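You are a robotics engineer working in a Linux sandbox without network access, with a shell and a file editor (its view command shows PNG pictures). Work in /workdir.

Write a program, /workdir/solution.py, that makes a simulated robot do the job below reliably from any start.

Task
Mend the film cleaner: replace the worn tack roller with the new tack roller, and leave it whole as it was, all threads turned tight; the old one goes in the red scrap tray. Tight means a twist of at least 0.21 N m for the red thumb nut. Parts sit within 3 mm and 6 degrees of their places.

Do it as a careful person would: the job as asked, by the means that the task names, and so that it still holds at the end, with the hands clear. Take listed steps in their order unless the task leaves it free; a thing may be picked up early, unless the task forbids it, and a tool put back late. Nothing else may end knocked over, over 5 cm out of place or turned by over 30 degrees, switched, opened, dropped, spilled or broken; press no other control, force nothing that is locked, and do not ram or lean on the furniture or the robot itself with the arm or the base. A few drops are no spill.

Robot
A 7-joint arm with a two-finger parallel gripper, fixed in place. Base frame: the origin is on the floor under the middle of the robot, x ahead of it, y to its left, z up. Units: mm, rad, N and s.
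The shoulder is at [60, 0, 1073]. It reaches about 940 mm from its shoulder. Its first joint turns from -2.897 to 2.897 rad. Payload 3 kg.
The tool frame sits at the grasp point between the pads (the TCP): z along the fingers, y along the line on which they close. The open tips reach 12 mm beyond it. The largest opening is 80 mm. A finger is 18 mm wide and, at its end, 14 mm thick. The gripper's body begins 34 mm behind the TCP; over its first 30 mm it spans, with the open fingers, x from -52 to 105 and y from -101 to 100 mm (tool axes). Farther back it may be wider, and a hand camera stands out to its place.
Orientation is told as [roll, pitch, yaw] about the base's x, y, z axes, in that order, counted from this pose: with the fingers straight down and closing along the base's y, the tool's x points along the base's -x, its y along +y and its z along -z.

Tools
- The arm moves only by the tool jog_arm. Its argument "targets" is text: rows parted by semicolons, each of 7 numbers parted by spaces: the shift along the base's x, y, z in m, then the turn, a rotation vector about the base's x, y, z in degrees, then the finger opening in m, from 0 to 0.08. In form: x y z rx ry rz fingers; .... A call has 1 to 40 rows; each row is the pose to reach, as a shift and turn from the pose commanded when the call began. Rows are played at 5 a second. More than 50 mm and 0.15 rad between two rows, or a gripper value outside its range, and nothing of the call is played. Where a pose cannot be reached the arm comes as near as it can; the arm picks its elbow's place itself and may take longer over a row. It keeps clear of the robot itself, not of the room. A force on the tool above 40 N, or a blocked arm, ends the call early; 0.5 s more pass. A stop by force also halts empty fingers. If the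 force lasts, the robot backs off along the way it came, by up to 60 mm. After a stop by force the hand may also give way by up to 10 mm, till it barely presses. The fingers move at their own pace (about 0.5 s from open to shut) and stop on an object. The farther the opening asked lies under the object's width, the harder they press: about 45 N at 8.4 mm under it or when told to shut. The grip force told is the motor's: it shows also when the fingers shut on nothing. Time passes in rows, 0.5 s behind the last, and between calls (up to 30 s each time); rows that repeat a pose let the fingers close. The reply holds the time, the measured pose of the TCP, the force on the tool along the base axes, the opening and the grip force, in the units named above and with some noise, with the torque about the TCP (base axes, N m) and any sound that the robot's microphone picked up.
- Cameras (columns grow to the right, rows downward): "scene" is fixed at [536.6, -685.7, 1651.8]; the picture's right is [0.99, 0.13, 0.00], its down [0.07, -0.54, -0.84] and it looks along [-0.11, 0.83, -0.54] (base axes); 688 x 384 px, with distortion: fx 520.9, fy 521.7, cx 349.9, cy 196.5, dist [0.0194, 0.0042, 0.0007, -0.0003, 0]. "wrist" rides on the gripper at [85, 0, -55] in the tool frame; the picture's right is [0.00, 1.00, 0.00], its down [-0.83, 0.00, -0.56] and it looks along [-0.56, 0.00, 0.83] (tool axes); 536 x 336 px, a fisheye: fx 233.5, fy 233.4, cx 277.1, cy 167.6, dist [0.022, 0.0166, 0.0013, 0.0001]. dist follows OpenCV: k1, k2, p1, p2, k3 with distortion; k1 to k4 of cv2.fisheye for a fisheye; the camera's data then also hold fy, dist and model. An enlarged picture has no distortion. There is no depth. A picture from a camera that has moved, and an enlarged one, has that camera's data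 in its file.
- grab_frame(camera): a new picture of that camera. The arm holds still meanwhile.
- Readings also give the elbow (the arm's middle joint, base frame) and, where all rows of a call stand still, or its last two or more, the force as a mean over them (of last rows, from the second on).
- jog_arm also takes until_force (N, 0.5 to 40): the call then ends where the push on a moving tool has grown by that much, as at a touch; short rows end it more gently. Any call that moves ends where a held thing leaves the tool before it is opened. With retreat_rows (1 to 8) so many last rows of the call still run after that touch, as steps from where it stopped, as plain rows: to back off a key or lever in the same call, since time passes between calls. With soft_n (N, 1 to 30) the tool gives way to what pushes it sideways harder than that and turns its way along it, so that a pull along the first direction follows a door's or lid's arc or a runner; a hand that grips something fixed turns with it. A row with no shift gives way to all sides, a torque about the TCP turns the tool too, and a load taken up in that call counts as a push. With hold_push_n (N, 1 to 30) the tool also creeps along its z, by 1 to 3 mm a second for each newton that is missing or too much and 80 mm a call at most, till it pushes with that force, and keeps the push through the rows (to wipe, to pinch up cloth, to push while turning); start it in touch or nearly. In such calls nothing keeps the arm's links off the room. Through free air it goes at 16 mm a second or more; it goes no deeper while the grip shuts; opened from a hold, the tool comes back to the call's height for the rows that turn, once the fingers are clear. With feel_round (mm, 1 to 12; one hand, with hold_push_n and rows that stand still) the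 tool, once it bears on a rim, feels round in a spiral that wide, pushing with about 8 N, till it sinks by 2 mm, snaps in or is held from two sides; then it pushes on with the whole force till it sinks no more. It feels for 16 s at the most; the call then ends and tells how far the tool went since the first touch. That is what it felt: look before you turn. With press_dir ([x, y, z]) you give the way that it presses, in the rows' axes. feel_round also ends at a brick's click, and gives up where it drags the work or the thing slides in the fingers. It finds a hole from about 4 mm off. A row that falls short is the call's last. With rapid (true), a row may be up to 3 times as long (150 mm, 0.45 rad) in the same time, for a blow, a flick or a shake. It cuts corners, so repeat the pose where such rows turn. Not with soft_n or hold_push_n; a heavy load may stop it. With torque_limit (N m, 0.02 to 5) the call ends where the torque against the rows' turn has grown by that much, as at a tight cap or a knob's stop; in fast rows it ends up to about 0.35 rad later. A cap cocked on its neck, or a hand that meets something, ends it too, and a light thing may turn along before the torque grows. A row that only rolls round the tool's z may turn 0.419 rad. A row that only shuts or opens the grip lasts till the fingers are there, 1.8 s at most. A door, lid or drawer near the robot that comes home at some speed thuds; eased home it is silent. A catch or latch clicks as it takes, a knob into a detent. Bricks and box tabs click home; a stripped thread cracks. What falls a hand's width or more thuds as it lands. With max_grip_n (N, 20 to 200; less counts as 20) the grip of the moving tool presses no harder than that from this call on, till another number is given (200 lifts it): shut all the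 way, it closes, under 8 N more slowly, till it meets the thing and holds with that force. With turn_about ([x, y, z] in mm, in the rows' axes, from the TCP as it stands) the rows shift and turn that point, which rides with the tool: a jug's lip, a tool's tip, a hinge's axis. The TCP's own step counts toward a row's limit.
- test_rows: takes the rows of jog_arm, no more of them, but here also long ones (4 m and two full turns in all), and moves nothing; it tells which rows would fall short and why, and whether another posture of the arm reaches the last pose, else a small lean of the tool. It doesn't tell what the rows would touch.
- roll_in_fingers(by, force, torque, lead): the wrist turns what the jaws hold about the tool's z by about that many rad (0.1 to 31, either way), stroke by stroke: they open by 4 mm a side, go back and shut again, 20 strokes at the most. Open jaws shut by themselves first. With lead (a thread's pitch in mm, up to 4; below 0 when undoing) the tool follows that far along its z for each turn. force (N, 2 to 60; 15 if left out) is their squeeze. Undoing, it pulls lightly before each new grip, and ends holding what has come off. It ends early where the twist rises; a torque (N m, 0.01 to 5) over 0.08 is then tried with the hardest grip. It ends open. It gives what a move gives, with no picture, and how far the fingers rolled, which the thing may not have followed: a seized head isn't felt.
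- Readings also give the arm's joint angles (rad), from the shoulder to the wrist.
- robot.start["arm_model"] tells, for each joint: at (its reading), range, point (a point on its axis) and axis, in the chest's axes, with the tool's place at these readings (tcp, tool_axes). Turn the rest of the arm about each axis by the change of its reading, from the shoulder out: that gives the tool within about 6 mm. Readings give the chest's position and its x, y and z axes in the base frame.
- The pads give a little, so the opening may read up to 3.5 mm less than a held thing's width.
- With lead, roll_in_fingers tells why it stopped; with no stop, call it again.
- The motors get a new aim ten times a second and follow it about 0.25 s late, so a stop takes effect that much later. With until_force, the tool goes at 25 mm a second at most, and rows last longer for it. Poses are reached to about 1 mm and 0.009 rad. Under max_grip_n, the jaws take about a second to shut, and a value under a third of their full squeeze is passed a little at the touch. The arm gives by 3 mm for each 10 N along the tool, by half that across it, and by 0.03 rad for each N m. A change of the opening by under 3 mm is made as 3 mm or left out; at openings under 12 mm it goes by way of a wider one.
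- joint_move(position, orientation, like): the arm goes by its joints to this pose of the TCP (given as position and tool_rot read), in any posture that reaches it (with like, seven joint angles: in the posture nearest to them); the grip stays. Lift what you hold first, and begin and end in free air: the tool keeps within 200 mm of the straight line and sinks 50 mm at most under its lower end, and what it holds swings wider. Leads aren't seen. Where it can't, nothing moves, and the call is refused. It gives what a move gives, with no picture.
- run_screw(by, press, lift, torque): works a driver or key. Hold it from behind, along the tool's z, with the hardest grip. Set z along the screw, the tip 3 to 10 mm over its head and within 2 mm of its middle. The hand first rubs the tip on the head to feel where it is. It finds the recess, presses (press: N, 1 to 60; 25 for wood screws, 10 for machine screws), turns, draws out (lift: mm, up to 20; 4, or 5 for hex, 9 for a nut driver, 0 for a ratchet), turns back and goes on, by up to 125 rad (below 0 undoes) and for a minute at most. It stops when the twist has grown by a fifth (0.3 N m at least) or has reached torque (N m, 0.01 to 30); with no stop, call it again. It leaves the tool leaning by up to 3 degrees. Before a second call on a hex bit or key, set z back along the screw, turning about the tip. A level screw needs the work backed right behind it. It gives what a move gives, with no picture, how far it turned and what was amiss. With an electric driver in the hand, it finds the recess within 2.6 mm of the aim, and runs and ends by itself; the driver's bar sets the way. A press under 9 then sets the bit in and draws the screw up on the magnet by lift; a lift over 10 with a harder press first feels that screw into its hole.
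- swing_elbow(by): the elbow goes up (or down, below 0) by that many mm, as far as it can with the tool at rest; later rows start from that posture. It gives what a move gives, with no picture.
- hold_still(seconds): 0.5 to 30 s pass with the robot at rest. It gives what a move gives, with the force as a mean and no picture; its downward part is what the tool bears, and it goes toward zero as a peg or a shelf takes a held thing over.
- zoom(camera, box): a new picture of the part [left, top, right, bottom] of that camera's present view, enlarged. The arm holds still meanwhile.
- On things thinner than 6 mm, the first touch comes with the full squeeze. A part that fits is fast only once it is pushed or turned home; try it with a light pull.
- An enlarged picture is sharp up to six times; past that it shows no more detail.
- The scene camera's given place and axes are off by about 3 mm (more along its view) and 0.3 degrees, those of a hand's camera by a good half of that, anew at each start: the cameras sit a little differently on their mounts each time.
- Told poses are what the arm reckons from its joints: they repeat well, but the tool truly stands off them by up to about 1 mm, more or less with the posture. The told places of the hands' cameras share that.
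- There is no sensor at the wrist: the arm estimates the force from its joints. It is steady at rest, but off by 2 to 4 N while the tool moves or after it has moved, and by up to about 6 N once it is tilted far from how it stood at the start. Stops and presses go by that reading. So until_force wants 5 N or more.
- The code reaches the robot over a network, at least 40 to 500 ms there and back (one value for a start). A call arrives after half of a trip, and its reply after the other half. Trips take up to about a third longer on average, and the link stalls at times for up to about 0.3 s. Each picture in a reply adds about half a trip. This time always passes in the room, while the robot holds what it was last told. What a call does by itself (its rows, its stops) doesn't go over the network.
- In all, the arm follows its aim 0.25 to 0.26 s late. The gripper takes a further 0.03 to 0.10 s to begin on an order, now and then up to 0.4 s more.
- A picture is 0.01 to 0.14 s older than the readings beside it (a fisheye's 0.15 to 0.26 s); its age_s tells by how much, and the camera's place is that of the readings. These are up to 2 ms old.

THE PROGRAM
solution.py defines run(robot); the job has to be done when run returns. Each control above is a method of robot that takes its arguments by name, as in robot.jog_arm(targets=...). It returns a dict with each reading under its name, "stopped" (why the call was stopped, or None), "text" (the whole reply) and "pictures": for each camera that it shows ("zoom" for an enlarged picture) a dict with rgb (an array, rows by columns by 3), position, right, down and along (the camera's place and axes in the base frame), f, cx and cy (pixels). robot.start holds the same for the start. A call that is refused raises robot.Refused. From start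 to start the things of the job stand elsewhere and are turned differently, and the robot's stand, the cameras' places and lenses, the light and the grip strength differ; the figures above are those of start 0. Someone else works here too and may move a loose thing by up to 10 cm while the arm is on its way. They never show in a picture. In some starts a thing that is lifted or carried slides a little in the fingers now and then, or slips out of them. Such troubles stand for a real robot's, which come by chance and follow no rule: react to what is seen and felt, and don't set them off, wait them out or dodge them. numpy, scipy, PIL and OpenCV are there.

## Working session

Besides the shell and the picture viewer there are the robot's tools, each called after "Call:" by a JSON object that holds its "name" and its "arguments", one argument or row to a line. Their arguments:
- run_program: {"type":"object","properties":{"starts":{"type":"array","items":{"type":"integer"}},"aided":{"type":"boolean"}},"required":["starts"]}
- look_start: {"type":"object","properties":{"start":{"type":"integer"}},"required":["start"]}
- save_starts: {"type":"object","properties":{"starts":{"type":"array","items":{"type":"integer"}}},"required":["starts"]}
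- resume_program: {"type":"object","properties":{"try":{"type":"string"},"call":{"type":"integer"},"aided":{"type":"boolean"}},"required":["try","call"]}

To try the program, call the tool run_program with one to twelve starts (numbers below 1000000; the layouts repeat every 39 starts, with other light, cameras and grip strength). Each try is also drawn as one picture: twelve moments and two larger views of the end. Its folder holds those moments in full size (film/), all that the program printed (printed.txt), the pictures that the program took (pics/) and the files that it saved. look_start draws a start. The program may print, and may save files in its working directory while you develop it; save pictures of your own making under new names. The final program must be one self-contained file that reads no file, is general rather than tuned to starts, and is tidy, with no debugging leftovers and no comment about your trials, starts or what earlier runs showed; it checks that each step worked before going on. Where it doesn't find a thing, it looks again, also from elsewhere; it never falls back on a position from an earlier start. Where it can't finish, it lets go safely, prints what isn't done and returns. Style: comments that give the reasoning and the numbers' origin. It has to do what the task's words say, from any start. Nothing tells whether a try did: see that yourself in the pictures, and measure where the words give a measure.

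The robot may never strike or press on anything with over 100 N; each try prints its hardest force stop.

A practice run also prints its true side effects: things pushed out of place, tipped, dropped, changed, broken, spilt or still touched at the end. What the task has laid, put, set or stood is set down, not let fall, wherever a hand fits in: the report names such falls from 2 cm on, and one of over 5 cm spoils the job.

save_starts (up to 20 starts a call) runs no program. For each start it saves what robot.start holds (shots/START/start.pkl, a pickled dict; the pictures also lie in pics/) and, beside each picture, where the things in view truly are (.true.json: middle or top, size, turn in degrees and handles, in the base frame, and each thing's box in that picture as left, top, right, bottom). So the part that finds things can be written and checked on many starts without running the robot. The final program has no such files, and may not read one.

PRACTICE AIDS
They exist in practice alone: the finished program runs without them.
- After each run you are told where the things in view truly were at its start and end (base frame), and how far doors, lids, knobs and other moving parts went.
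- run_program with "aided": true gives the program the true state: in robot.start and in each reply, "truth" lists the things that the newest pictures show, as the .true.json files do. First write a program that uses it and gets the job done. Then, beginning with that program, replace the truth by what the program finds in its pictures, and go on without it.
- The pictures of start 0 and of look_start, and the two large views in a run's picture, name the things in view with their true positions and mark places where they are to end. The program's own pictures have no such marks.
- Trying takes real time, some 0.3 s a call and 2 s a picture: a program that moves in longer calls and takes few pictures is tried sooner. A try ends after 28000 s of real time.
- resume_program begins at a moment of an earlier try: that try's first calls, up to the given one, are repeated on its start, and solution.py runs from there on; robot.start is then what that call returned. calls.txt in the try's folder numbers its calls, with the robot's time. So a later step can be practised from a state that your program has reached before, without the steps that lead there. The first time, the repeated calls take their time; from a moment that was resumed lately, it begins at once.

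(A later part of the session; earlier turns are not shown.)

```bash
cd /workdir; ls; cat build.sh; wc -l src/*.py; cat runs/020_start36/log.txt | head -80
```

```text
build.sh
dev.py
e1.py
e10.py
e11.py
e12.py
e2.py
e3.py
e4.py
e5.py
e6.py
e7.py
e8.py
e9.py
fix019.pkl
grid.py
lg.py
mk.sh
mont.py
ortho.py
pics
runs
shots
solution.py
src
start0
t1.py
t2.py
t3.py
t4.py
t5.py
t6.py
t7.py
t_mount.py
tab.py
tv.py
x1.py
#!/bin/bash
# build.sh [final | extra files...]
cat src/[a-f]_*.py > solution.py
if [ "$1" != final ]; then cat src/z_dev.py "$@" >> solution.py; fi
python -c "import ast;ast.parse(open('solution.py').read())"
   95 src/a_geometry.py
   90 src/b_parts.py
  277 src/c_vision.py
  170 src/d_arm.py
  187 src/e_plan.py
  535 src/f_job.py
   79 src/z_dev.py
 1433 total
   61.5 #37 measure_machine [434.4  527.38 740.26] -44.90567179314534 0.94 [ 0.93  0.01 -0.32] ['T(1 0 122 y-0 t0)']
   61.5 #37  fit_lying (290.7 28.0 15.1|r0.2 p0.6 y0.3) 0.96
   61.5 #37 spot scrap tray True (290.7 28.0 15.1|r0.2 p0.6 y0.3) 0.96 ['T(291 29 15 y-0 t0)']
   61.5 #37  fit_lying (-258.6 154.9 17.5|r0.0 p0.0 y114.7) 0.91
   61.5 #37 spot new tack roller True (-258.6 154.9 17.5|r0.0 p0.0 y114.7) 0.91 ['T(-258 156 18 y-65 t0)']
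   61.5 #37 ===== new tack roller g
   61.5 #37 pick new tack roller 
   61.5 #37  plan_pick (-237.7 109.5 17.5|r0.0 p-13.0 y114.7) 43.5
   61.5 #37  route 3 180 (-237.7 109.5 167.5|r0.0 p-13.0 y114.7)
   78.3 #41   fit_lying (-259.8 155.7 17.7|r0.0 p0.0 y114.6) 0.9
   78.3 #41  spot new tack roller True (-259.8 155.7 17.7|r0.0 p0.0 y114.6) 0.9 ['T(-258 156 18 y-65 t0)']
   78.3 #41  plan_pick (-239.0 110.2 17.7|r-0.0 p-13.0 y114.6) 43.5
   78.3 #41  route 3 168 (-239.0 110.2 62.7|r-0.0 p-13.0 y114.6)
   82.2 #44  fit_lying (-259.3 155.4 17.5|r0.0 p0.0 y114.6) 1.0
   83.3 #45  settle (-238.1 109.8 47.1|r-0.3 p-12.8 y114.8) want (-238.5 109.9 47.5|r0.0 p-13.0 y114.6) j3 0.869
   88.5 #47  close_on new tack roller 33.3 40.7 (-239.3 110.2 17.7|r-0.3 p-12.8 y114.8)
   90.2 #48 park new tack roller
   90.2 #48  route 3 102 (-379.5 -60.0 43.3|r-0.3 p-12.8 y0.1)
   99.0 #51  inspect True part (-330.6 -60.4 43.5|r0.1 p0.4 y-0.0) raw (-330.6 -60.8 43.5|r0.1 p0.4 y-0.3) 1.0 hold [-49.3  -0.   -0.4] tool (-379.9 -60.4 43.4|r-0.2 p-12.8 y0.0) ['T(-329 -60 44 y180 t0)']
   99.0 #51  set_down (-330.0 -60.0 18.0|r0.0 p0.0 y-0.0)
  100.4 #53   > jog_arm {'until_force': 7} stopped in row 15: the force on the tool changed by as much as was asked; t [] [-1.3, 1.0, -0.9] 33.7  z 758.0 j3 0.625
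  107.9 #55  route 3 162 (-379.5 -59.0 162.2|r-0.4 p-13.2 y0.0)
  111.2 #58   fit_lying (-329.6 -60.0 17.7|r0.0 p0.0 y179.6) 0.88
  111.2 #58  spot new tack roller True (-329.6 -60.0 17.7|r0.0 p0.0 y-0.4) 0.88 ['T(-329 -60 18 y180 t0)']
  111.2 #58 get_clear
  113.8 #59 route 5 330 (0.0 -120.0 330.0|r0.0 p-15.0 y-90.0)
  113.8 #60 > jog_arm {}  ['out of reach, approached as far as the arm can: row 5 (row 5: the arm is stretched; short by 18.0 mm and 0.0 rad)'] [-0.6, 1.3, 0.4] 43.7  z 1028.1 j3 0.597
  115.9 #61 > jog_arm {}  ['out of reach, approached as far as the arm can: row 1 (row 1: the arm is stretched; short by 6.0 mm and 0.0 rad)'] [-0.8, 1.0, 0.9] 43.7  z 1026.9 j3 0.592
  116.6 #61 end; real 70 cpu 6
```

```bash
cd /workdir; cat src/a_geometry.py src/b_parts.py src/c_vision.py
```

```text
import contextlib
import copy
import itertools

import cv2
import numpy as np
from scipy import ndimage
from scipy.optimize import least_squares
from scipy.spatial import ConvexHull
from scipy.spatial.transform import Rotation

# ======================================================================================
# Poses: 4 x 4 matrices, lengths in mm, angles in rad.
# ======================================================================================

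UP = np.array([0.0, 0.0, 1.0])
DEG = np.pi / 180
# The tool's axes at tool_rot = 0, from the robot's description.
FINGERS_DOWN = np.diag([-1.0, 1.0, -1.0, 1.0])


def shift(x=0.0, y=0.0, z=0.0):
    pose = np.eye(4)
    pose[:3, 3] = x, y, z
    return pose


def turn(x=0.0, y=0.0, z=0.0):
    """The turn given by a rotation vector."""
    pose = np.eye(4)
    pose[:3, :3] = cv2.Rodrigues(np.array([x, y, z], float))[0]
    return pose


def nudge(step):
    """A small change of pose: three shifts, then a rotation vector."""
    return shift(*step[:3]) @ turn(*step[3:])


def inverse(pose):
    return np.linalg.inv(pose)


def moved(pose, points):
    return np.asarray(points, float) @ pose[:3, :3].T + pose[:3, 3]


def place(pose):
    return pose[:3, 3].copy()


def rotvec(pose):
    return Rotation.from_matrix(pose[:3, :3]).as_rotvec()


def heading(pose):
    return np.arctan2(pose[1, 0], pose[0, 0])


def level(point, yaw=0.0):
    return shift(*point) @ turn(z=yaw)


def at_height(pose, z):
    return shift(z=z - pose[2, 3]) @ pose


def raised(pose, by):
    return shift(z=by) @ pose


def tilt(pose):
    """The angle between a pose's z and straight up."""
    return np.arccos(np.clip(pose[2, 2], -1, 1))


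def unit(vectors):
    return vectors / np.maximum(np.linalg.norm(vectors, axis=-1, keepdims=True), 1e-9)


def box_distance(points, low, high):
    """Distance from points to a box along the axes; below 0 inside it."""
    out = np.maximum(np.asarray(low) - points, points - np.asarray(high))
    return np.linalg.norm(np.maximum(out, 0), axis=-1) + np.minimum(out.max(axis=-1), 0)


def box_between(eye, points, low, high):
    """Which of the points the box hides from the eye (the slab test)."""
    way = points - eye
    way = np.where(np.abs(way) < 1e-9, 1e-9, way)
    a, b = (np.asarray(low) - eye) / way, (np.asarray(high) - eye) / way
    enter, leave = np.minimum(a, b).max(axis=-1), np.maximum(a, b).min(axis=-1)
    return (enter < leave) & (enter < 1) & (leave > 0)


# ======================================================================================
# The parts. Sizes are measured from pictures of them. A part's frame lies in its middle,
# x along its length, z up.
# ======================================================================================


class Solid:
    """A convex piece of a part, with the hue that sets it off. A hole is a flat disc."""

    def __init__(self, corners, hue, hole=False):
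        self.corners, self.hue, self.hole = corners, hue, hole
        self.low, self.high = corners.min(axis=0), corners.max(axis=0)

    def shifted(self, *step):
        return Solid(self.corners + step, self.hue, self.hole)


def slab(half, rounding):
    """Corners of a box whose edges are rounded."""
    signs = np.array(list(itertools.product((-1, 1), repeat=3)))
    arc = unit(np.array(list(itertools.product((0, 1), repeat=3))[1:], float))
    return (signs[:, None] * (np.subtract(half, rounding) + rounding * arc)).reshape(-1, 3)


def lathe(*rings):
    """Corners of a round body about z, from pairs of radius and height."""
    a = np.linspace(0, 2 * np.pi, 48, endpoint=False)
    return np.vstack([np.c_[r * np.cos(a), r * np.sin(a), np.full(48, z)] for r, z in rings])


def basin(*rims):
    """Corners of a tray, from each rim's half length, half width, corner radius and height."""
    rings = [(lathe((r, z)), (x - r, y - r, 0)) for x, y, r, z in rims]
    return np.vstack([ring + np.sign(ring + 1e-6) * half for ring, half in rings])


class Part:
    """A loose thing: its looks, and where it was last known to be (base frame).

    `marks` are its patches of colour seen from above, as colour, x, half length and half
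    width. `width` is what the jaws read on it.
    """

    def __init__(self, name, kind, half, width, solids, marks):
        self.name, self.kind, self.half, self.width = name, kind, np.array(half, float), width
        self.solids, self.marks = solids, marks
        self.pose = None
        self.seat = None  # its place in the machine, while it is there
        self.lost_at = None  # where it slipped from the fingers


def roller(name, colour, hue):
    """A drum of 34 mm between two black bearing blocks of 36 x 36 x 12 mm."""
    drum = Solid(lathe((16.3, -74.8), (17, -74.1), (17, 74.1), (16.3, 74.8))[:, ::-1], hue)
    block = Solid(slab((6, 18, 18), 1.6), "dark")
    return Part(name, "roller", (91, 18, 18), 33.5, [drum, block.shifted(-83, 0, 0), block.shifted(83, 0, 0)],
                [(colour, 0, 65, 13), ("dark", -84, 6, 15), ("dark", 84, 6, 15)])


def thumb_nut(name):
    """Only the red head shows: 12 lobes of mean radius 14.65 mm around a hole of 8.2 mm."""
    head = Solid(lathe((13.25, -2.9), (14.65, -1.5), (14.65, 7.1), (13.25, 8.5)), "red")
    return Part(name, "nut", (15, 15, 8.5), 29.2, [head, Solid(lathe((4.1, 8.5)), "any", True)], [("red", 0, 11, 11)])


def bridge_bar():
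    hole = Solid(lathe((4.7, 0)), "yellow", True)
    return Part("bridge bar", "bar", (130, 20, 6), 39.8,
                [Solid(slab((130, 20, 6), 1.1), "yellow"), hole.shifted(-STUD, 0, 5), hole.shifted(STUD, 0, 5)],
                [("yellow", 0, 128, 18)])


def scrap_tray():
    shell = Solid(basin((111, 51, 8, -15), (115, 55, 10, 13), (115, 55, 10, 15)), "red")
    return Part("scrap tray", "tray", (115, 55, 15), None, [shell], [("red", 0, 112, 52)])


# The machine's frame lies on the table under the middle of the rollers, x along them and y
# away from the robot. Heights of the parts' middles when they are in place:
TACK_SEAT, ROLL_SEAT, BAR_SEAT, NUT_SEAT = 61.0, 97.0, 121.8, 136.5
STUD, STUD_TOP, POST_TOP = 112.0, 140.0, 115.5
THREAD_PITCH, THREAD_LENGTH = 1.25, 7.0  # the studs are M8; a nut runs 7 mm on them
# The top of the whole machine, by which it is found.
MACHINE_TOP = [bridge_bar().solids[0].shifted(0, 0, BAR_SEAT)] + [
    solid.shifted(x, 0, NUT_SEAT) for x in (-STUD, STUD) for solid in thumb_nut("").solids]
# Base with its lugs, feed plates, and the posts with all that goes between and onto them.
MACHINE_BOXES = [((-137, -77, 0), (137, 77, 26)), ((-155, -12, 0), (155, 12, 12)),
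                 ((-77, -82, 0), (77, 82, 47)), ((-131, -33, 0), (131, 33, 146))]


# ======================================================================================
# Seeing
# ======================================================================================

# The hand camera's told seat on the tool; the program measures how far it is off.
MOUNT = np.array([[0, -0.8269, -0.5624, 85], [1, 0, 0, 0], [0, -0.5624, 0.8269, -55], [0, 0, 0, 1.0]])
# Mixes of red, green and blue that are higher on a part than beside it. They are linear,
# so blur does not shift an edge. Red is weighted to be 0 on the yellow bar.
HUES = {"red": (1, -1.3, 0), "yellow": (0, 1, -1), "blue": (-1, 0, 1), "dark": (-0.5, -0.5, -0.5)}


class View:
    """A picture, its camera's pose, and boxes (pose, low, high) that hide things in it."""

    def __init__(self, picture, pose=None, screens=()):
        self.picture, self.pose, self.screens = picture, pose, list(screens)
        if pose is None:
            self.pose = shift(*picture["position"])
            self.pose[:3, :3] = np.array([picture[name] for name in ("right", "down", "along")]).T
        # The palest third of a picture is table, walls and robot: that is taken for white.
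        rgb = picture["rgb"].astype(np.float32)
        pale = rgb.min(axis=-1)
        self.colour = rgb / (np.median(rgb[pale >= np.percentile(pale, 70)], axis=0) + 1)

    def project(self, points):
        """Pixels of points, by OpenCV's lens models; -1 where they are not in the picture."""
        p = self.picture
        x, y, z = np.moveaxis(moved(inverse(self.pose), points), -1, 0)
        if p["model"] == "fisheye":
            across = np.hypot(x, y) + 1e-9
            angle = np.arctan2(across, z)
            scale = angle * np.polyval([*p["dist"][::-1], 1], angle ** 2) / across
            x, y, good = x * scale, y * scale, angle < 62 * DEG  # farther out it is black
        else:
            x, y = x / np.maximum(z, 1), y / np.maximum(z, 1)
            k1, k2, p1, p2, k3 = p["dist"]
            r2 = np.minimum(x * x + y * y, 2)
            scale, good = np.polyval([k3, k2, k1, 1], r2), (z > 1) & (r2 < 2)
            x, y = (x * scale + 2 * p1 * x * y + p2 * (r2 + 2 * x * x),
                    y * scale + 2 * p2 * x * y + p1 * (r2 + 2 * y * y))
        # cx and cy count from a pixel's corner, OpenCV counts from its middle.
        pixels = np.stack([p["f"] * x + p["cx"], p["fy"] * y + p["cy"]], axis=-1) - 0.5
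        good &= ((pixels >= 0) & (pixels <= np.subtract(self.colour.shape[1::-1], 1))).all(axis=-1)
        return np.where(good[..., None], pixels, -1).astype(np.float32)

    def rays(self, pixels):
        """The directions (base frame) in which pixels look."""
        p = self.picture
        lens = np.array([[p["f"], 0, p["cx"]], [0, p["fy"], p["cy"]], [0, 0, 1]])
        undistort = cv2.fisheye.undistortPoints if p["model"] == "fisheye" else cv2.undistortPoints
        flat = undistort(pixels[:, None] + 0.5, lens, np.array(p["dist"], float))[:, 0]
        return unit(np.c_[flat, np.ones(len(flat))] @ self.pose[:3, :3].T)

    def sample(self, grid):
        """Colours at a grid of points, and which of the points are in plain sight."""
        pixels = self.project(grid)
        seen = pixels[..., 0] >= 0
        for pose, low, high in self.screens:
            back = inverse(pose)
            seen[seen] = ~box_between(moved(back, place(self.pose)), moved(back, grid[seen]), low, high)
        return cv2.remap(self.colour, pixels, None, cv2.INTER_LINEAR), seen

    def behind(self, screens):
        """The same view with more things in the way."""
        view = copy.copy(self)
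        view.screens = self.screens + list(screens)
        return view


def outline(solid, eye, count=72):
    """Points on a solid's outline as seen from the eye, with the ways along it and outward."""
    middle = (solid.low + solid.high) / 2
    rays = unit(solid.corners - eye)
    ahead = unit(rays[np.argmax(solid.corners[:, 0])] + rays[np.argmin(solid.corners[:, 0])] + unit(middle - eye))
    flat = rays @ np.linalg.svd(ahead[None])[2][1:].T / np.maximum(rays @ ahead, 0.02)[:, None]
    ring = solid.corners[ConvexHull(flat, qhull_options="QJ").vertices]
    sides = np.roll(ring, -1, axis=0) - ring
    # Long sides get fewer points than their due, so that a part's short ends have their say.
    lengths = np.linalg.norm(sides, axis=1)
    lengths = np.minimum(lengths, np.sqrt(40 * lengths))
    ends = np.cumsum(lengths)
    at = (np.arange(count) + 0.5) / count * ends[-1]
    i = np.searchsorted(ends, at)
    points = ring[i] + sides[i] * (1 - (ends[i] - at) / lengths[i])[:, None]
    outward = unit(np.cross(sides[i], points - eye))
    outward *= np.sign(np.sum(outward * (points - middle), axis=1))[:, None]
    return points, unit(sides[i]), outward


def find_edges(view, solids, pose, reach):
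    """Looks for each solid's outline up to `reach` mm (3 px at least) beside where it should be.

    Gives for each solid: how many outline points are in sight, those at which an edge was
    found, the normals of the planes through the camera in which these edges lie, and the
    width of a pixel there.
    """
    eye = moved(inverse(pose), place(view.pose))
    steps = np.linspace(-1, 1, 41)
    found = []
    for solid in solids:
        points, along, outward = outline(solid, eye)
        pixel = np.linalg.norm(points - eye, axis=1) / view.picture["f"]
        span = np.maximum(reach, 3 * pixel)
        lines = points[:, None] + outward[:, None] * np.outer(span, steps)[..., None]
        colour, seen = view.sample(moved(pose, lines))
        clear = seen[:, 12:29].all(axis=1)
        for other in solids:
            if other is not solid and not other.hole:
                clear &= ~box_between(eye, points, other.low + 1.2, other.high - 1.2)
        clear &= clear.mean() > 0.2  # scraps of a mostly hidden outline only catch wrong edges
        # The slope is smoothed over about a pixel and scaled to the height of the step.
        blur = max(1.0, 16 * np.median(pixel / span))
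        slope = ndimage.gaussian_filter1d(colour, blur, axis=1, order=1, mode="nearest") * blur * 2.5
        if solid.hue == "any":
            fall = np.linalg.norm(slope, axis=-1)
        else:
            fall = slope @ HUES[solid.hue] * (1 if solid.hole else -1)
        fall *= ndimage.minimum_filter1d(seen, 2 * int(2 * blur) + 1, axis=1)
        before, here, after = fall[:, :-2], fall[:, 1:-1], fall[:, 2:]
        peaks = here * (here >= np.maximum(before, after)) * (np.minimum(before, after) > 0)
        best = np.arange(len(points)), np.argmax(peaks * np.exp(-steps[1:-1] ** 2), axis=1)
        good = clear & (peaks[best] > 0.035)  # above the grain
        between = (before - after)[best] / np.minimum(before - 2 * here + after, -1e-9)[best] / 2
        offset = span * (steps[1:-1][best[1]] + between / 20)
        normals = unit(np.cross(along, points + outward * offset[:, None] - eye))
        normals = normals @ (inverse(view.pose) @ pose)[:3, :3].T
        found.append((clear.sum(), points[good], normals[good], pixel[good]))
    return found


def fit(views, solids, pose, spread, reaches=(8, 4, 2, 1.2), mount_spread=(0,) * 6):
    """Moves a part's pose until its outline lies on the edges in the pictures.

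    `spread` tells how far each of the six freedoms (the part's axes) may be off; with
    `mount_spread` the camera's seat on the hand is fitted too. Gives the pose, the share of
    the outline that was found (for the worst solid), and the correction to the seat.
    """
    spread = np.r_[spread, mount_spread]
    free = spread > 0

    def state(values):
        step = np.zeros(12)
        step[free] = values * spread[free]
        return pose @ nudge(step[:6]), nudge(step[6:])

    def misses(values, edges):
        """Distances from the edges, in units of their noise: 0.2 mm and a third of a pixel."""
        part, fix = state(values)
        to_cameras = [inverse(view.pose @ fix) @ part for view in views]
        return [[np.sum(moved(to_camera, points) * normals, axis=1) / np.hypot(0.2, 0.35 * pixel)
                 for _, points, normals, pixel in found] for to_camera, found in zip(to_cameras, edges)]

    values = np.zeros(free.sum())
    for reach in reaches:
        part, fix = state(values)
        edges = []
        for view in map(copy.copy, views):
            view.pose = view.pose @ fix
            edges.append(find_edges(view, solids, part, reach))
        # Neighbouring points err alike, so the spread is counted three times against them.
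        values = least_squares(lambda v: np.concatenate([*itertools.chain(*misses(v, edges)), v, v, v]),
                               values, loss="cauchy", f_scale=reach, max_nfev=20).x
    hits = np.sum([[np.sum(np.abs(miss) < 3) for miss in row] for row in misses(values, edges)], axis=0)
    tried = np.sum([[entry[0] for entry in found] for found in edges], axis=0)
    shares = [hit / n for hit, n, solid in zip(hits, tried, solids) if n and not solid.hole]
    part, fix = state(values)
    return part, min(shares, default=0.0), fix


def ramp(value, none, full):
    return np.clip((value - none) / (full - none), 0, 1)


def colour_maps(colour):
    """How much each pixel is of each colour, from 0 to 1. Shares of the sum are proof against shade."""
    r, g, b = np.moveaxis(colour, -1, 0)
    total = r + g + b + 0.1
    maps = {"red": ramp((r - np.maximum(g, b)) / total, 0.12, 0.22),
            "yellow": ramp((np.minimum(r, g) - b) / total, 0.14, 0.22),
            "blue": ramp((b - r) / total, 0.2, 0.32)}
    plain = 1 - np.maximum.reduce(list(maps.values()))
    light = colour.mean(axis=-1)
    maps["dark"], maps["white"] = plain * ramp(light, 0.8, 0.55), plain * ramp(light, 1.1, 1.3)
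    maps["dull"] = plain - maps["white"]
    return maps


def find_machine(view, shoulder):
    """The machine's pose from one picture, or None.

    Each yellow patch is tried as the bar, whose length gives its distance. The bars drawn on
    the instruction card are small, so they come out far beyond the arm's reach.
    """
    yellow = (colour_maps(view.colour)["yellow"] > 0.5).astype(np.uint8)
    _, labels, stats, _ = cv2.connectedComponentsWithStats(yellow)
    best, best_share = None, 0.5
    for label in 1 + np.argsort(-stats[1:, cv2.CC_STAT_AREA])[:8]:
        rays = view.rays(np.argwhere(labels == label)[:, ::-1])
        if len(rays) < 40 or rays[:, 2].max() > -0.1:
            continue
        flat = rays / -rays[:, 2:]
        way = np.linalg.svd(flat - flat.mean(axis=0), full_matrices=False)[2][0]
        first, last = np.percentile(flat @ way, (1, 99))
        middle = flat.mean(axis=0) + way * ((first + last) / 2 - flat.mean(axis=0) @ way)
        middle = place(view.pose) + middle * 250 / (last - first)
        if np.linalg.norm(middle - shoulder) > 1100:
            continue
        way *= np.sign(np.cross(way, middle - shoulder)[2])
        guess = level(middle - UP * BAR_SEAT, np.arctan2(way[1], way[0]))
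        pose, share, _ = fit([view], MACHINE_TOP, guess, (60, 60, 60, 0, 0, 0.1), (14, 10, 6, 3, 2))
        if share > best_share:
            best, best_share = pose, share
    return best


CELL = 3.0  # of all maps of the table


def cells(middle, half):
    spans = (np.arange(m - h, m + h, CELL) for m, h in zip(middle, half))
    return np.stack(np.meshgrid(*spans, indexing="ij"), axis=-1)


class TopView:
    """Pictures laid onto a level plane of the machine's frame. The table's colour is made 1."""

    def __init__(self, views, frame, grid, height):
        self.frame, self.grid, self.height = frame, grid, height
        points = moved(frame, np.dstack([grid, np.full(grid.shape[:2], height)]))
        self.colours, weights = [], []
        for view in views:
            colour, seen = view.sample(points)
            # Steep sight counts most: there things hide the least of the table.
            weight = seen * unit(place(view.pose) - points)[..., 2] ** 8
            # Each picture has its own exposure. Most of the grey under the camera is table.
            grey = (weight > 0.1 * weight.max()) & (np.ptp(colour, axis=-1) < 0.25 * colour.mean(axis=-1))
            self.colours.append(colour / (np.median(colour[grey], axis=0) if grey.any() else 1))
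            weights.append(weight)
        self.seen = np.sum(weights, axis=0) > 1e-5
        self.weights = (weights / (np.sum(weights, axis=0) + 1e-12)).astype(np.float32)

    def bare(self):
        """The cells that show the table's own colour, shaded or not, and no edge."""
        votes = 0
        for colour, weight in zip(self.colours, self.weights):
            ratio = np.log(cv2.GaussianBlur(colour, (0, 0), 1) + 0.02)
            light = ratio.mean(axis=-1)
            even = (np.ptp(ratio, axis=-1) < 0.13) & (np.hypot(*np.gradient(light)) < 0.03)
            votes = votes + weight * (even & (light > -0.5) & (light < 0.3))
        # Specks and scratches are smaller than 15 x 15 mm.
        spots, _ = ndimage.label(votes <= 0.5)
        return (votes > 0.5) | (np.bincount(spots.ravel())[spots] < 25)

    def candidates(self, part, allowed):
        """Poses in the allowed cells at which the part's marks stand out, the best first."""
        maps = colour_maps(np.einsum("vxy,vxyc->xyc", self.weights, self.colours))
        count = int((np.hypot(*part.half[:2]) + 25) / CELL)
        x, y = np.mgrid[-count:count + 1, -count:count + 1] * CELL
        yaws = [0.0] if part.kind == "nut" else np.arange(0, 180, 5) * DEG
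        scores = []
        for yaw in yaws:
            along, across, marks = x * np.cos(yaw) + y * np.sin(yaw), y * np.cos(yaw) - x * np.sin(yaw), []
            for colour, at, length, width in part.marks:
                out = np.maximum(np.abs(along - at) - length, np.abs(across) - width)
                inside, around = out <= 0, (out > 10) & (out < 22) & (colour != "dull")
                kernel = inside / inside.sum() - around / max(around.sum(), 1)
                marks.append(cv2.filter2D(maps[colour] * self.seen, -1, kernel, borderType=cv2.BORDER_CONSTANT))
            scores.append((np.min(marks, axis=0) + np.mean(marks, axis=0)) / 2)
        score, which = np.max(scores, axis=0) * allowed, np.argmax(scores, axis=0)
        for _ in range(4):
            cell = np.unravel_index(np.argmax(score), score.shape)
            if score[cell] < 0.3:
                return
            yield self.frame @ level((*self.grid[cell], self.height), yaws[which[cell]])
            score[np.linalg.norm(self.grid - self.grid[cell], axis=-1) < 25] = 0
```

```bash
cd /workdir; cat src/d_arm.py src/e_plan.py
```

```text
# ======================================================================================
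# The arm
# ======================================================================================


class Mishap(Exception):
    """A step did not work out."""


def hand_boxes(gap):
    """The hand as boxes in the tool frame: the four of the fingers first. From the robot's
    description and from pictures of it."""
    y = gap / 2
    return [((-9, y, -6), (9, y + 15, 12)), ((-9, -y - 15, -6), (9, -y, 12)),
            ((-11, y + 3, -37), (11, y + 26, -9)), ((-11, -y - 26, -37), (11, -y - 3, -9)),
            ((-20, -101, -113), (20, 101, -34)),  # body
            ((-52, -17, -85), (-29, 17, -46)),  # the box on its back
            ((76, -13, -86), (110, 13, -50)),  # camera
            ((-50, -90, -250), (50, 60, -113))]  # flange, wrist and its knob


def surface(boxes, spacing=8.0):
    """Points on the faces of boxes."""
    points = []
    for low, high in boxes:
        spans = (np.linspace(a, b, int(np.ceil((b - a) / spacing)) + 1) for a, b in zip(low, high))
        grid = np.stack(np.meshgrid(*spans), axis=-1).reshape(-1, 3)
        points.append(grid[box_distance(grid, low, high) > -1e-6])
    return np.vstack(points)


def tool_at(point, yaw, pitch=0.0):
    """The hand above a point, its camera toward `yaw`. A pitch lifts the camera's side."""
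    return level(point, yaw + np.pi) @ FINGERS_DOWN @ turn(y=pitch)


class Arm:
    def __init__(self, robot):
        self.robot = robot
        start = robot.start
        self.shoulder = start["chest position"] + np.dot(start["arm_model"]["point"][0], start["chest axes"])
        self.mount = MOUNT
        self.opening = 80.0  # the one asked for
        self.held = None  # the part in the jaws
        self.grasp = None  # its pose in the tool frame
        self.note(start)

    def note(self, reply):
        self.reply = reply
        self.pose = shift(*reply["position"])
        self.pose[:3, :3] = Rotation.from_euler("xyz", reply["tool_rot"]).as_matrix() @ FINGERS_DOWN[:3, :3]
        self.gap = reply["finger_gap"]
        return reply

    def bearing(self, point):
        return np.arctan2(*(point - self.shoulder)[1::-1])

    def split(self, pose):
        """An orientation as the fingers' lean from straight down, and the yaw.

        The last joint turns 164 degrees each way from a yaw 45 degrees left of the arm's
        bearing; the yaw is counted on from there, so no move runs through the joint's end.
        """
        axis = np.cross(UP, -pose[:3, 2])
        lean = unit(axis) * np.arctan2(np.linalg.norm(axis), -pose[2, 2])
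        middle = self.bearing(place(pose)) + 45 * DEG
        off = (heading(turn(*-lean) @ pose @ FINGERS_DOWN) - middle + np.pi) % (2 * np.pi) - np.pi
        return lean, middle + off, off

    def reaches(self, pose):
        """By the arm's model the wrist lies 207 mm behind the TCP and 88 mm to the side, and
        at most 719 mm from the shoulder."""
        flange = place(pose) - 207 * pose[:3, 2] - self.shoulder
        wrist = flange - 88 * unit(flange - pose[:3, 2] * (flange @ pose[:3, 2]))
        return 270 < np.linalg.norm(wrist) < 709 and abs(self.split(pose)[2]) < 150 * DEG

    def line(self, start, end, step=30.0):
        """Rows from one pose to another, starting and ending gently."""
        (lean0, yaw0, _), (lean1, yaw1, _) = self.split(start), self.split(end)
        way = place(end) - place(start)
        count = max(np.linalg.norm(way) / step, (np.linalg.norm(lean1 - lean0) + abs(yaw1 - yaw0)) / 0.14)
        count = int(count * np.pi / 2) + 1
        shares = (1 - np.cos(np.pi * np.arange(1, count + 1) / count)) / 2
        return [shift(*(place(start) + way * s)) @ turn(*(lean0 + (lean1 - lean0) * s))
                @ turn(z=yaw0 + (yaw1 - yaw0) * s) @ FINGERS_DOWN for s in shares]

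    def play(self, poses, **options):
        """Plays rows, counted from the measured pose. Gives why they were stopped, or None."""
        start = self.pose
        for first in range(0, len(poses), 40):
            rows = [(*(place(pose) - place(start)) / 1000, *rotvec(pose @ inverse(start)) / DEG, self.opening / 1000)
                    for pose in poses[first:first + 40]]
            targets = "; ".join(" ".join(f"{value:.6f}" for value in row) for row in rows)
            stopped = self.note(self.robot.jog_arm(targets=targets, **options))["stopped"]
            self.feel_hold()
            if stopped:
                return stopped
            start = poses[:first + 40][-1]
        return None

    def feel_hold(self):
        """The pads give up to 3.5 mm; jaws that are closer than that have lost the part."""
        if self.held and self.gap < self.held.width - 5:
            part, self.held = self.held, None
            part.lost_at = self.pose @ self.grasp
            raise Mishap(f"the {part.name} is not in the fingers")

    def go(self, *targets, step=30.0):
        """Straight lines through free air."""
        rows = []
        for target in targets:
            rows += self.line(rows[-1] if rows else self.pose, target, step)
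        if self.play(rows):
            raise Mishap("the arm met something on its way")
        if "out of reach" in self.reply["text"] and np.linalg.norm(place(self.pose) - place(targets[-1])) > 8:
            raise Mishap("the arm does not reach the place")

    def creep(self, way, step, force, sway=(0.0, 0.0), frame=np.eye(4)):
        """Moves in short rows until the push has grown by `force`; tells whether it has.

        With `sway` the hand swings that far along the frame's x and y meanwhile, slowly and
        out of step, so that a part that is a little off comes to its opening by and by.
        """
        count = int(np.ceil(np.linalg.norm(way) / step)) or 1
        rows = []
        for k in range(1, count + 1):
            swing = np.multiply(sway, np.sin(2 * np.pi * k / np.array([14, 10]))) * min(1, (count - k) / 3)
            rows.append(shift(*(np.multiply(way, k / count) + frame[:3, :2] @ swing)) @ self.pose)
        return self.play(rows, until_force=force) is not None

    def settle(self, target, points=((0, 0, 0),), within=0.3):
        """Trims the pose until points of the tool frame stand over their places.

        The joints stick a little and then jump, so only about half of each error is taken.
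        """
        for _ in range(10):
            miss = np.linalg.norm((moved(self.pose, points) - moved(target, points))[:, :2], axis=1).max()
            if miss < within:
                break
            error = inverse(self.pose) @ target
            self.play([self.pose @ nudge(0.55 * np.r_[place(error), rotvec(error)])] * 2)
        if miss > 3:
            raise Mishap("the arm does not come to the place")

    def fingers(self, opening):
        self.opening = min(opening, 80.0)
        self.play([self.pose] * 4)

    def roll(self, **how):
        reply = self.note(self.robot.roll_in_fingers(**how))
        self.opening = min(self.gap, 80.0)
        return reply

    def look(self):
        """A picture from the hand. It is up to 0.26 s old, so the arm first comes to rest.

        The camera's pose is reckoned from the tool's reading: then what is seen is in the
        arm's own coordinates, and the error of the arm's reckoning drops out.
        """
        self.note(self.robot.hold_still(seconds=0.5))
        self.feel_hold()
        picture = self.robot.grab_frame(camera="wrist")["pictures"]["wrist"]
        margin = np.array([4, 0, 2])
        screens = [(self.pose, low - margin, high + margin) for low, high in hand_boxes(self.gap + 1)[:5]]
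        return View(picture, self.pose @ self.mount, screens)

    def look_from_afar(self):
        return View(self.robot.grab_frame(camera="scene")["pictures"]["scene"])


# ======================================================================================
# Planning: where the hand has room, how to grip, where to lay things and how to get there
# ======================================================================================

OPEN_BY = 22.0  # the jaws come down this much wider than the part
LET_GO_BY = 10.0  # and open this much to leave it


def grip(x, z, pitch=0.0, roll=0.0):
    """The tool's pose in a part's frame, its camera toward the part's +x."""
    return turn(x=roll * DEG) @ tool_at((x, 0, z), 0.0, pitch * DEG)


# The grips with which the parts go into the machine; the fingertips stay 2.5 mm over the table.
# Bar: 30 mm off its middle, the camera looks straight down through a hole. Roller: pitched,
# the camera clears post and stud while the roller is in the lower seat, and sees a block.
WORK_GRIPS = {"nut": grip(0, 6), "bar": grip(30, 8.5), "roller": grip(3, 0, 13)}


def grips(part):
    """All grips on a part with their costs, the work grip first. The others are for tight or
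    far places. Farther than 50 mm from its middle, a roller's weight turns it in the pads."""
    if part.kind == "roller":
        others = [(20 + abs(x) / 2 + abs(pitch - 13) / 2 + abs(roll), grip(x, abs(roll) / 5, pitch, roll))
                  for x in (3, -25, 25, -50, 50) for pitch in (13, 0, 25, -12, 36, -24)
                  for roll in (0, -10, 10, -20, 20, -28, 28)]
    else:
        others = [(20 + abs(x) / 2 + abs(pitch), grip(x, WORK_GRIPS[part.kind][2, 3] + abs(pitch) / 10, pitch))
                  for x in ((0, -30, 30) if part.kind == "bar" else (0,)) for pitch in (0, 15, -15, 30)]
    body = surface(hand_boxes(0)[4:7])
    others = [(cost, pose) for cost, pose in others if box_distance(moved(pose, body), -part.half, part.half).min() > 3]
    return [(0.0, WORK_GRIPS[part.kind])] + sorted(others, key=lambda entry: entry[0])


def likenesses(part, pose):
    """The poses that look the same as this one."""
    return [pose @ turn(z=yaw * DEG) for yaw in range(0, 360, 30 if part.kind == "nut" else 180)]


class Bench:
    """A map of the table in the machine's frame."""

    def __init__(self, arm, frame, parts):
        self.arm, self.frame, self.parts = arm, frame, parts
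        self.grid = cells((0, 0), (660, 420))
        self.points = np.dstack([self.grid, np.zeros(self.grid.shape[:2])])
        self.clutter = np.zeros(self.grid.shape[:2])  # heights of what is neither machine nor part
        self.open_table = np.ones(self.grid.shape[:2], bool)

    def machine_screens(self):
        return [(self.frame, low, high) for low, high in MACHINE_BOXES]

    def loose(self, but=None):
        return [part for part in self.parts
                if part.pose is not None and part.seat is None and part not in (but, self.arm.held)]

    def learn(self, views):
        """Whatever is not bare table, machine or a known part is taken for an obstacle."""
        screens = self.machine_screens() + [(part.pose, -part.half - 3, part.half + 3) for part in self.loose()]
        top = TopView([view.behind(screens) for view in views], self.frame, self.grid, 0.0)
        bare = top.bare() & top.seen
        stretches, _ = ndimage.label(ndimage.binary_opening(bare, iterations=3))
        table = stretches == 1 + np.argmax(np.bincount(stretches.ravel(), minlength=2)[1:])
        # The machine stands square to the table; before the front edge there is only floor.
        edge = np.median(np.argmax(table[table.any(axis=1)], axis=1))
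        behind_edge = np.arange(bare.shape[1]) >= edge
        self.open_table = table & behind_edge
        # Fringes narrower than 15 mm are shade. An obstacle's height is not seen: it is taken
        # to rise as steeply as the instruction card does, up to the card's 270 mm.
        other = ndimage.binary_opening(top.seen & ~bare & behind_edge, iterations=2)
        self.clutter = other * np.minimum(270, 15 + 2.5 * CELL * ndimage.distance_transform_edt(other))

    def distance(self, part, pose):
        """Each cell's distance from what a part covers of the table; below 0 under it."""
        flat = moved(inverse(level(place(pose), heading(pose))) @ self.frame, self.points)[..., :2]
        return box_distance(flat, -part.half[:2], part.half[:2])

    def terrain(self, margin, but=None, clutter=True):
        """Heights over the table of everything on it, widened by a margin."""
        heights = self.clutter * clutter
        for low, high in MACHINE_BOXES:
            heights = np.maximum(heights, high[2] * (box_distance(self.grid, low[:2], high[:2]) <= 0))
        for part in self.loose(but):
            distance = self.distance(part, part.pose)
            top = moved(inverse(self.frame) @ part.pose, surface([(-part.half, part.half)], 300))[:, 2].max()
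            # The tray's walls take up its outer 6 mm; its floor lies 26 mm under the rim.
            hollow = 26 * (distance < -6) * (part.kind == "tray")
            heights = np.maximum(heights, (top - hollow) * (distance <= 0))
        size = 2 * int(round(margin / CELL)) + 1
        return cv2.dilate(heights, cv2.getStructuringElement(cv2.MORPH_ELLIPSE, (size, size)))

    def lookup(self, values, points):
        """A map's values at points of the machine's frame."""
        index = np.round((points[..., :2] - self.grid[0, 0]) / CELL).astype(int)
        return values[tuple(np.moveaxis(index.clip(0, np.subtract(values.shape, 1)), -1, 0))]

    def headroom(self, terrain, pose, points):
        """How high the worst of a body's points stays over the terrain."""
        points = moved(inverse(self.frame) @ pose, points)
        return (points[:, 2] - self.lookup(terrain, points)).min()

    def room_test(self, part, wider, margin=5, clutter=True):
        """A test of tool poses at a part: within reach, and with room for the opened hand."""
        terrain, hand = self.terrain(margin, part, clutter), surface(hand_boxes(part.width + wider))
        return lambda tool: self.arm.reaches(tool) and self.headroom(terrain, tool, hand) > 1

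    def plan_pick(self, part, choice):
        """The cheapest way to grip a part where it lies: its pose, the grip and the opening.

        If there is none, the jaws open less, and then the obstacles that were only guessed
        from the table's colour are left out; the hand comes down feeling its way anyhow.
        """
        here = self.arm.split(self.arm.pose)[1]
        for wider, margin, clutter in ((OPEN_BY, 6, True), (LET_GO_BY, 3, True), (LET_GO_BY, 3, False)):
            fits = self.room_test(part, wider, margin, clutter)
            for _, hold in choice:
                poses = [pose for pose in likenesses(part, part.pose) if fits(pose @ hold)]
                if poses and part.kind == "nut":
                    poses.sort(key=lambda pose: abs(self.arm.split(pose @ hold)[1] - here))
                if poses:
                    return poses[0], hold, part.width + wider
        raise Mishap(f"the hand has no room at the {part.name}")

    def plan_parking(self, part, hold, next_hold):
        """A bare place near the part where it can be laid with one grip and taken with the next."""
        edge = ndimage.distance_transform_edt(self.open_table) * CELL
        near = np.full(edge.shape, np.inf)
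        for other in self.loose(part):
            near = np.minimum(near, self.distance(other, other.pose))
        # Things lie 30 mm apart at least, for the fingers; more room, also from edges, is better.
        price = np.where((edge < 12) | (near < 30), np.inf, 2 * np.maximum(0, 45 - edge) + 2 * np.maximum(0, 70 - near))
        here = moved(inverse(self.frame), place(self.arm.pose))
        spots = self.points[::5, ::5].reshape(-1, 3)
        spots = spots[np.isfinite(self.lookup(price, spots)) & (spots[:, 1] < 60)]
        footprint = surface([(-part.half * (1, 1, 0), part.half * (1, 1, 0))], 12)
        options = []
        for yaw in (0, 180, 90, -90, 45, -45, 135, -135):
            under = spots[:, None] + moved(turn(z=yaw * DEG), footprint)
            costs = self.lookup(price, under).max(axis=1) + np.linalg.norm((spots - here)[:, :2], axis=1) / 3
            options += [(cost + (yaw != 0) * 60, yaw, *spot[:2]) for cost, spot in zip(costs, spots) if cost < np.inf]
        fits = self.room_test(part, OPEN_BY, 12)
        for _, yaw, x, y in sorted(options):
            pose = self.frame @ level((x, y, part.half[2]), yaw * DEG)
            if fits(pose @ hold) and any(fits(same @ next_hold) for same in likenesses(part, pose)):
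                return pose
        raise Mishap(f"there is no free place for the {part.name}")

    def plan_scrapping(self, part, tray, holds):
        """A pose for a roller in the tray and the first of the grips that can bring it there.

        Inside, the tray is 220 x 100 mm, with its floor 11 mm under its middle. A roller that
        is rolled a little lands on its blocks' edges and settles when it is let go.
        """
        options = sorted((abs(x) + abs(y) / 3 + 2 * abs(roll), x, y, roll, yaw) for x in (0, -8, 8)
                         for y in (0, -9, 9, -18, 18) for roll in (0, -6, 6, -12, 12, -18, 18) for yaw in (0, 180))
        poses = [tray.pose @ level((x, y, -11 + 18 * (np.cos(roll * DEG) + abs(np.sin(roll * DEG)))), yaw * DEG)
                 @ turn(x=roll * DEG) for _, x, y, roll, yaw in options]
        for clutter in (True, False):
            fits = self.room_test(part, LET_GO_BY, 4, clutter)
            for hold in holds:
                for pose in poses:
                    if fits(pose @ hold):
                        return pose, hold
        raise Mishap("the hand has no room at the tray")

    def route(self, target, lowest=-np.inf):
        """Poses that lead to a target in free air: up, across and down.

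        It goes across as low as leaves 20 mm of room, so that a part that slips does not fall
        far. Where that is high or out of reach, it goes round by a way nearer to the robot.
        """
        arm, start = self.arm, self.arm.pose
        body = surface(hand_boxes(arm.gap), 12)
        if arm.held:
            body = np.vstack([body, moved(arm.grasp, surface([(-arm.held.half, arm.held.half)], 12))])
        terrain, best = self.terrain(18), None
        for pull in (0, 100, 200):
            inward = [shift(*(pull * unit((arm.shoulder - place(pose)) * (1, 1, 0)))) @ pose for pose in (start, target)]
            corners = [at_height(pose, 0) for pose in ([start, *inward, target] if pull else [start, target])]
            way = corners[:1] + [row for a, b in zip(corners, corners[1:]) for row in arm.line(a, b, 20)]
            height = max(20 - min(self.headroom(terrain, row, body) for row in way), start[2, 3], target[2, 3], lowest)
            cost = height + pull / 4 + 1000 * np.mean([not arm.reaches(at_height(row, height)) for row in way])
            if best is None or cost < best[0]:
                best = cost, [at_height(corner, height) for corner in corners] + [target]
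        return best[1]
```

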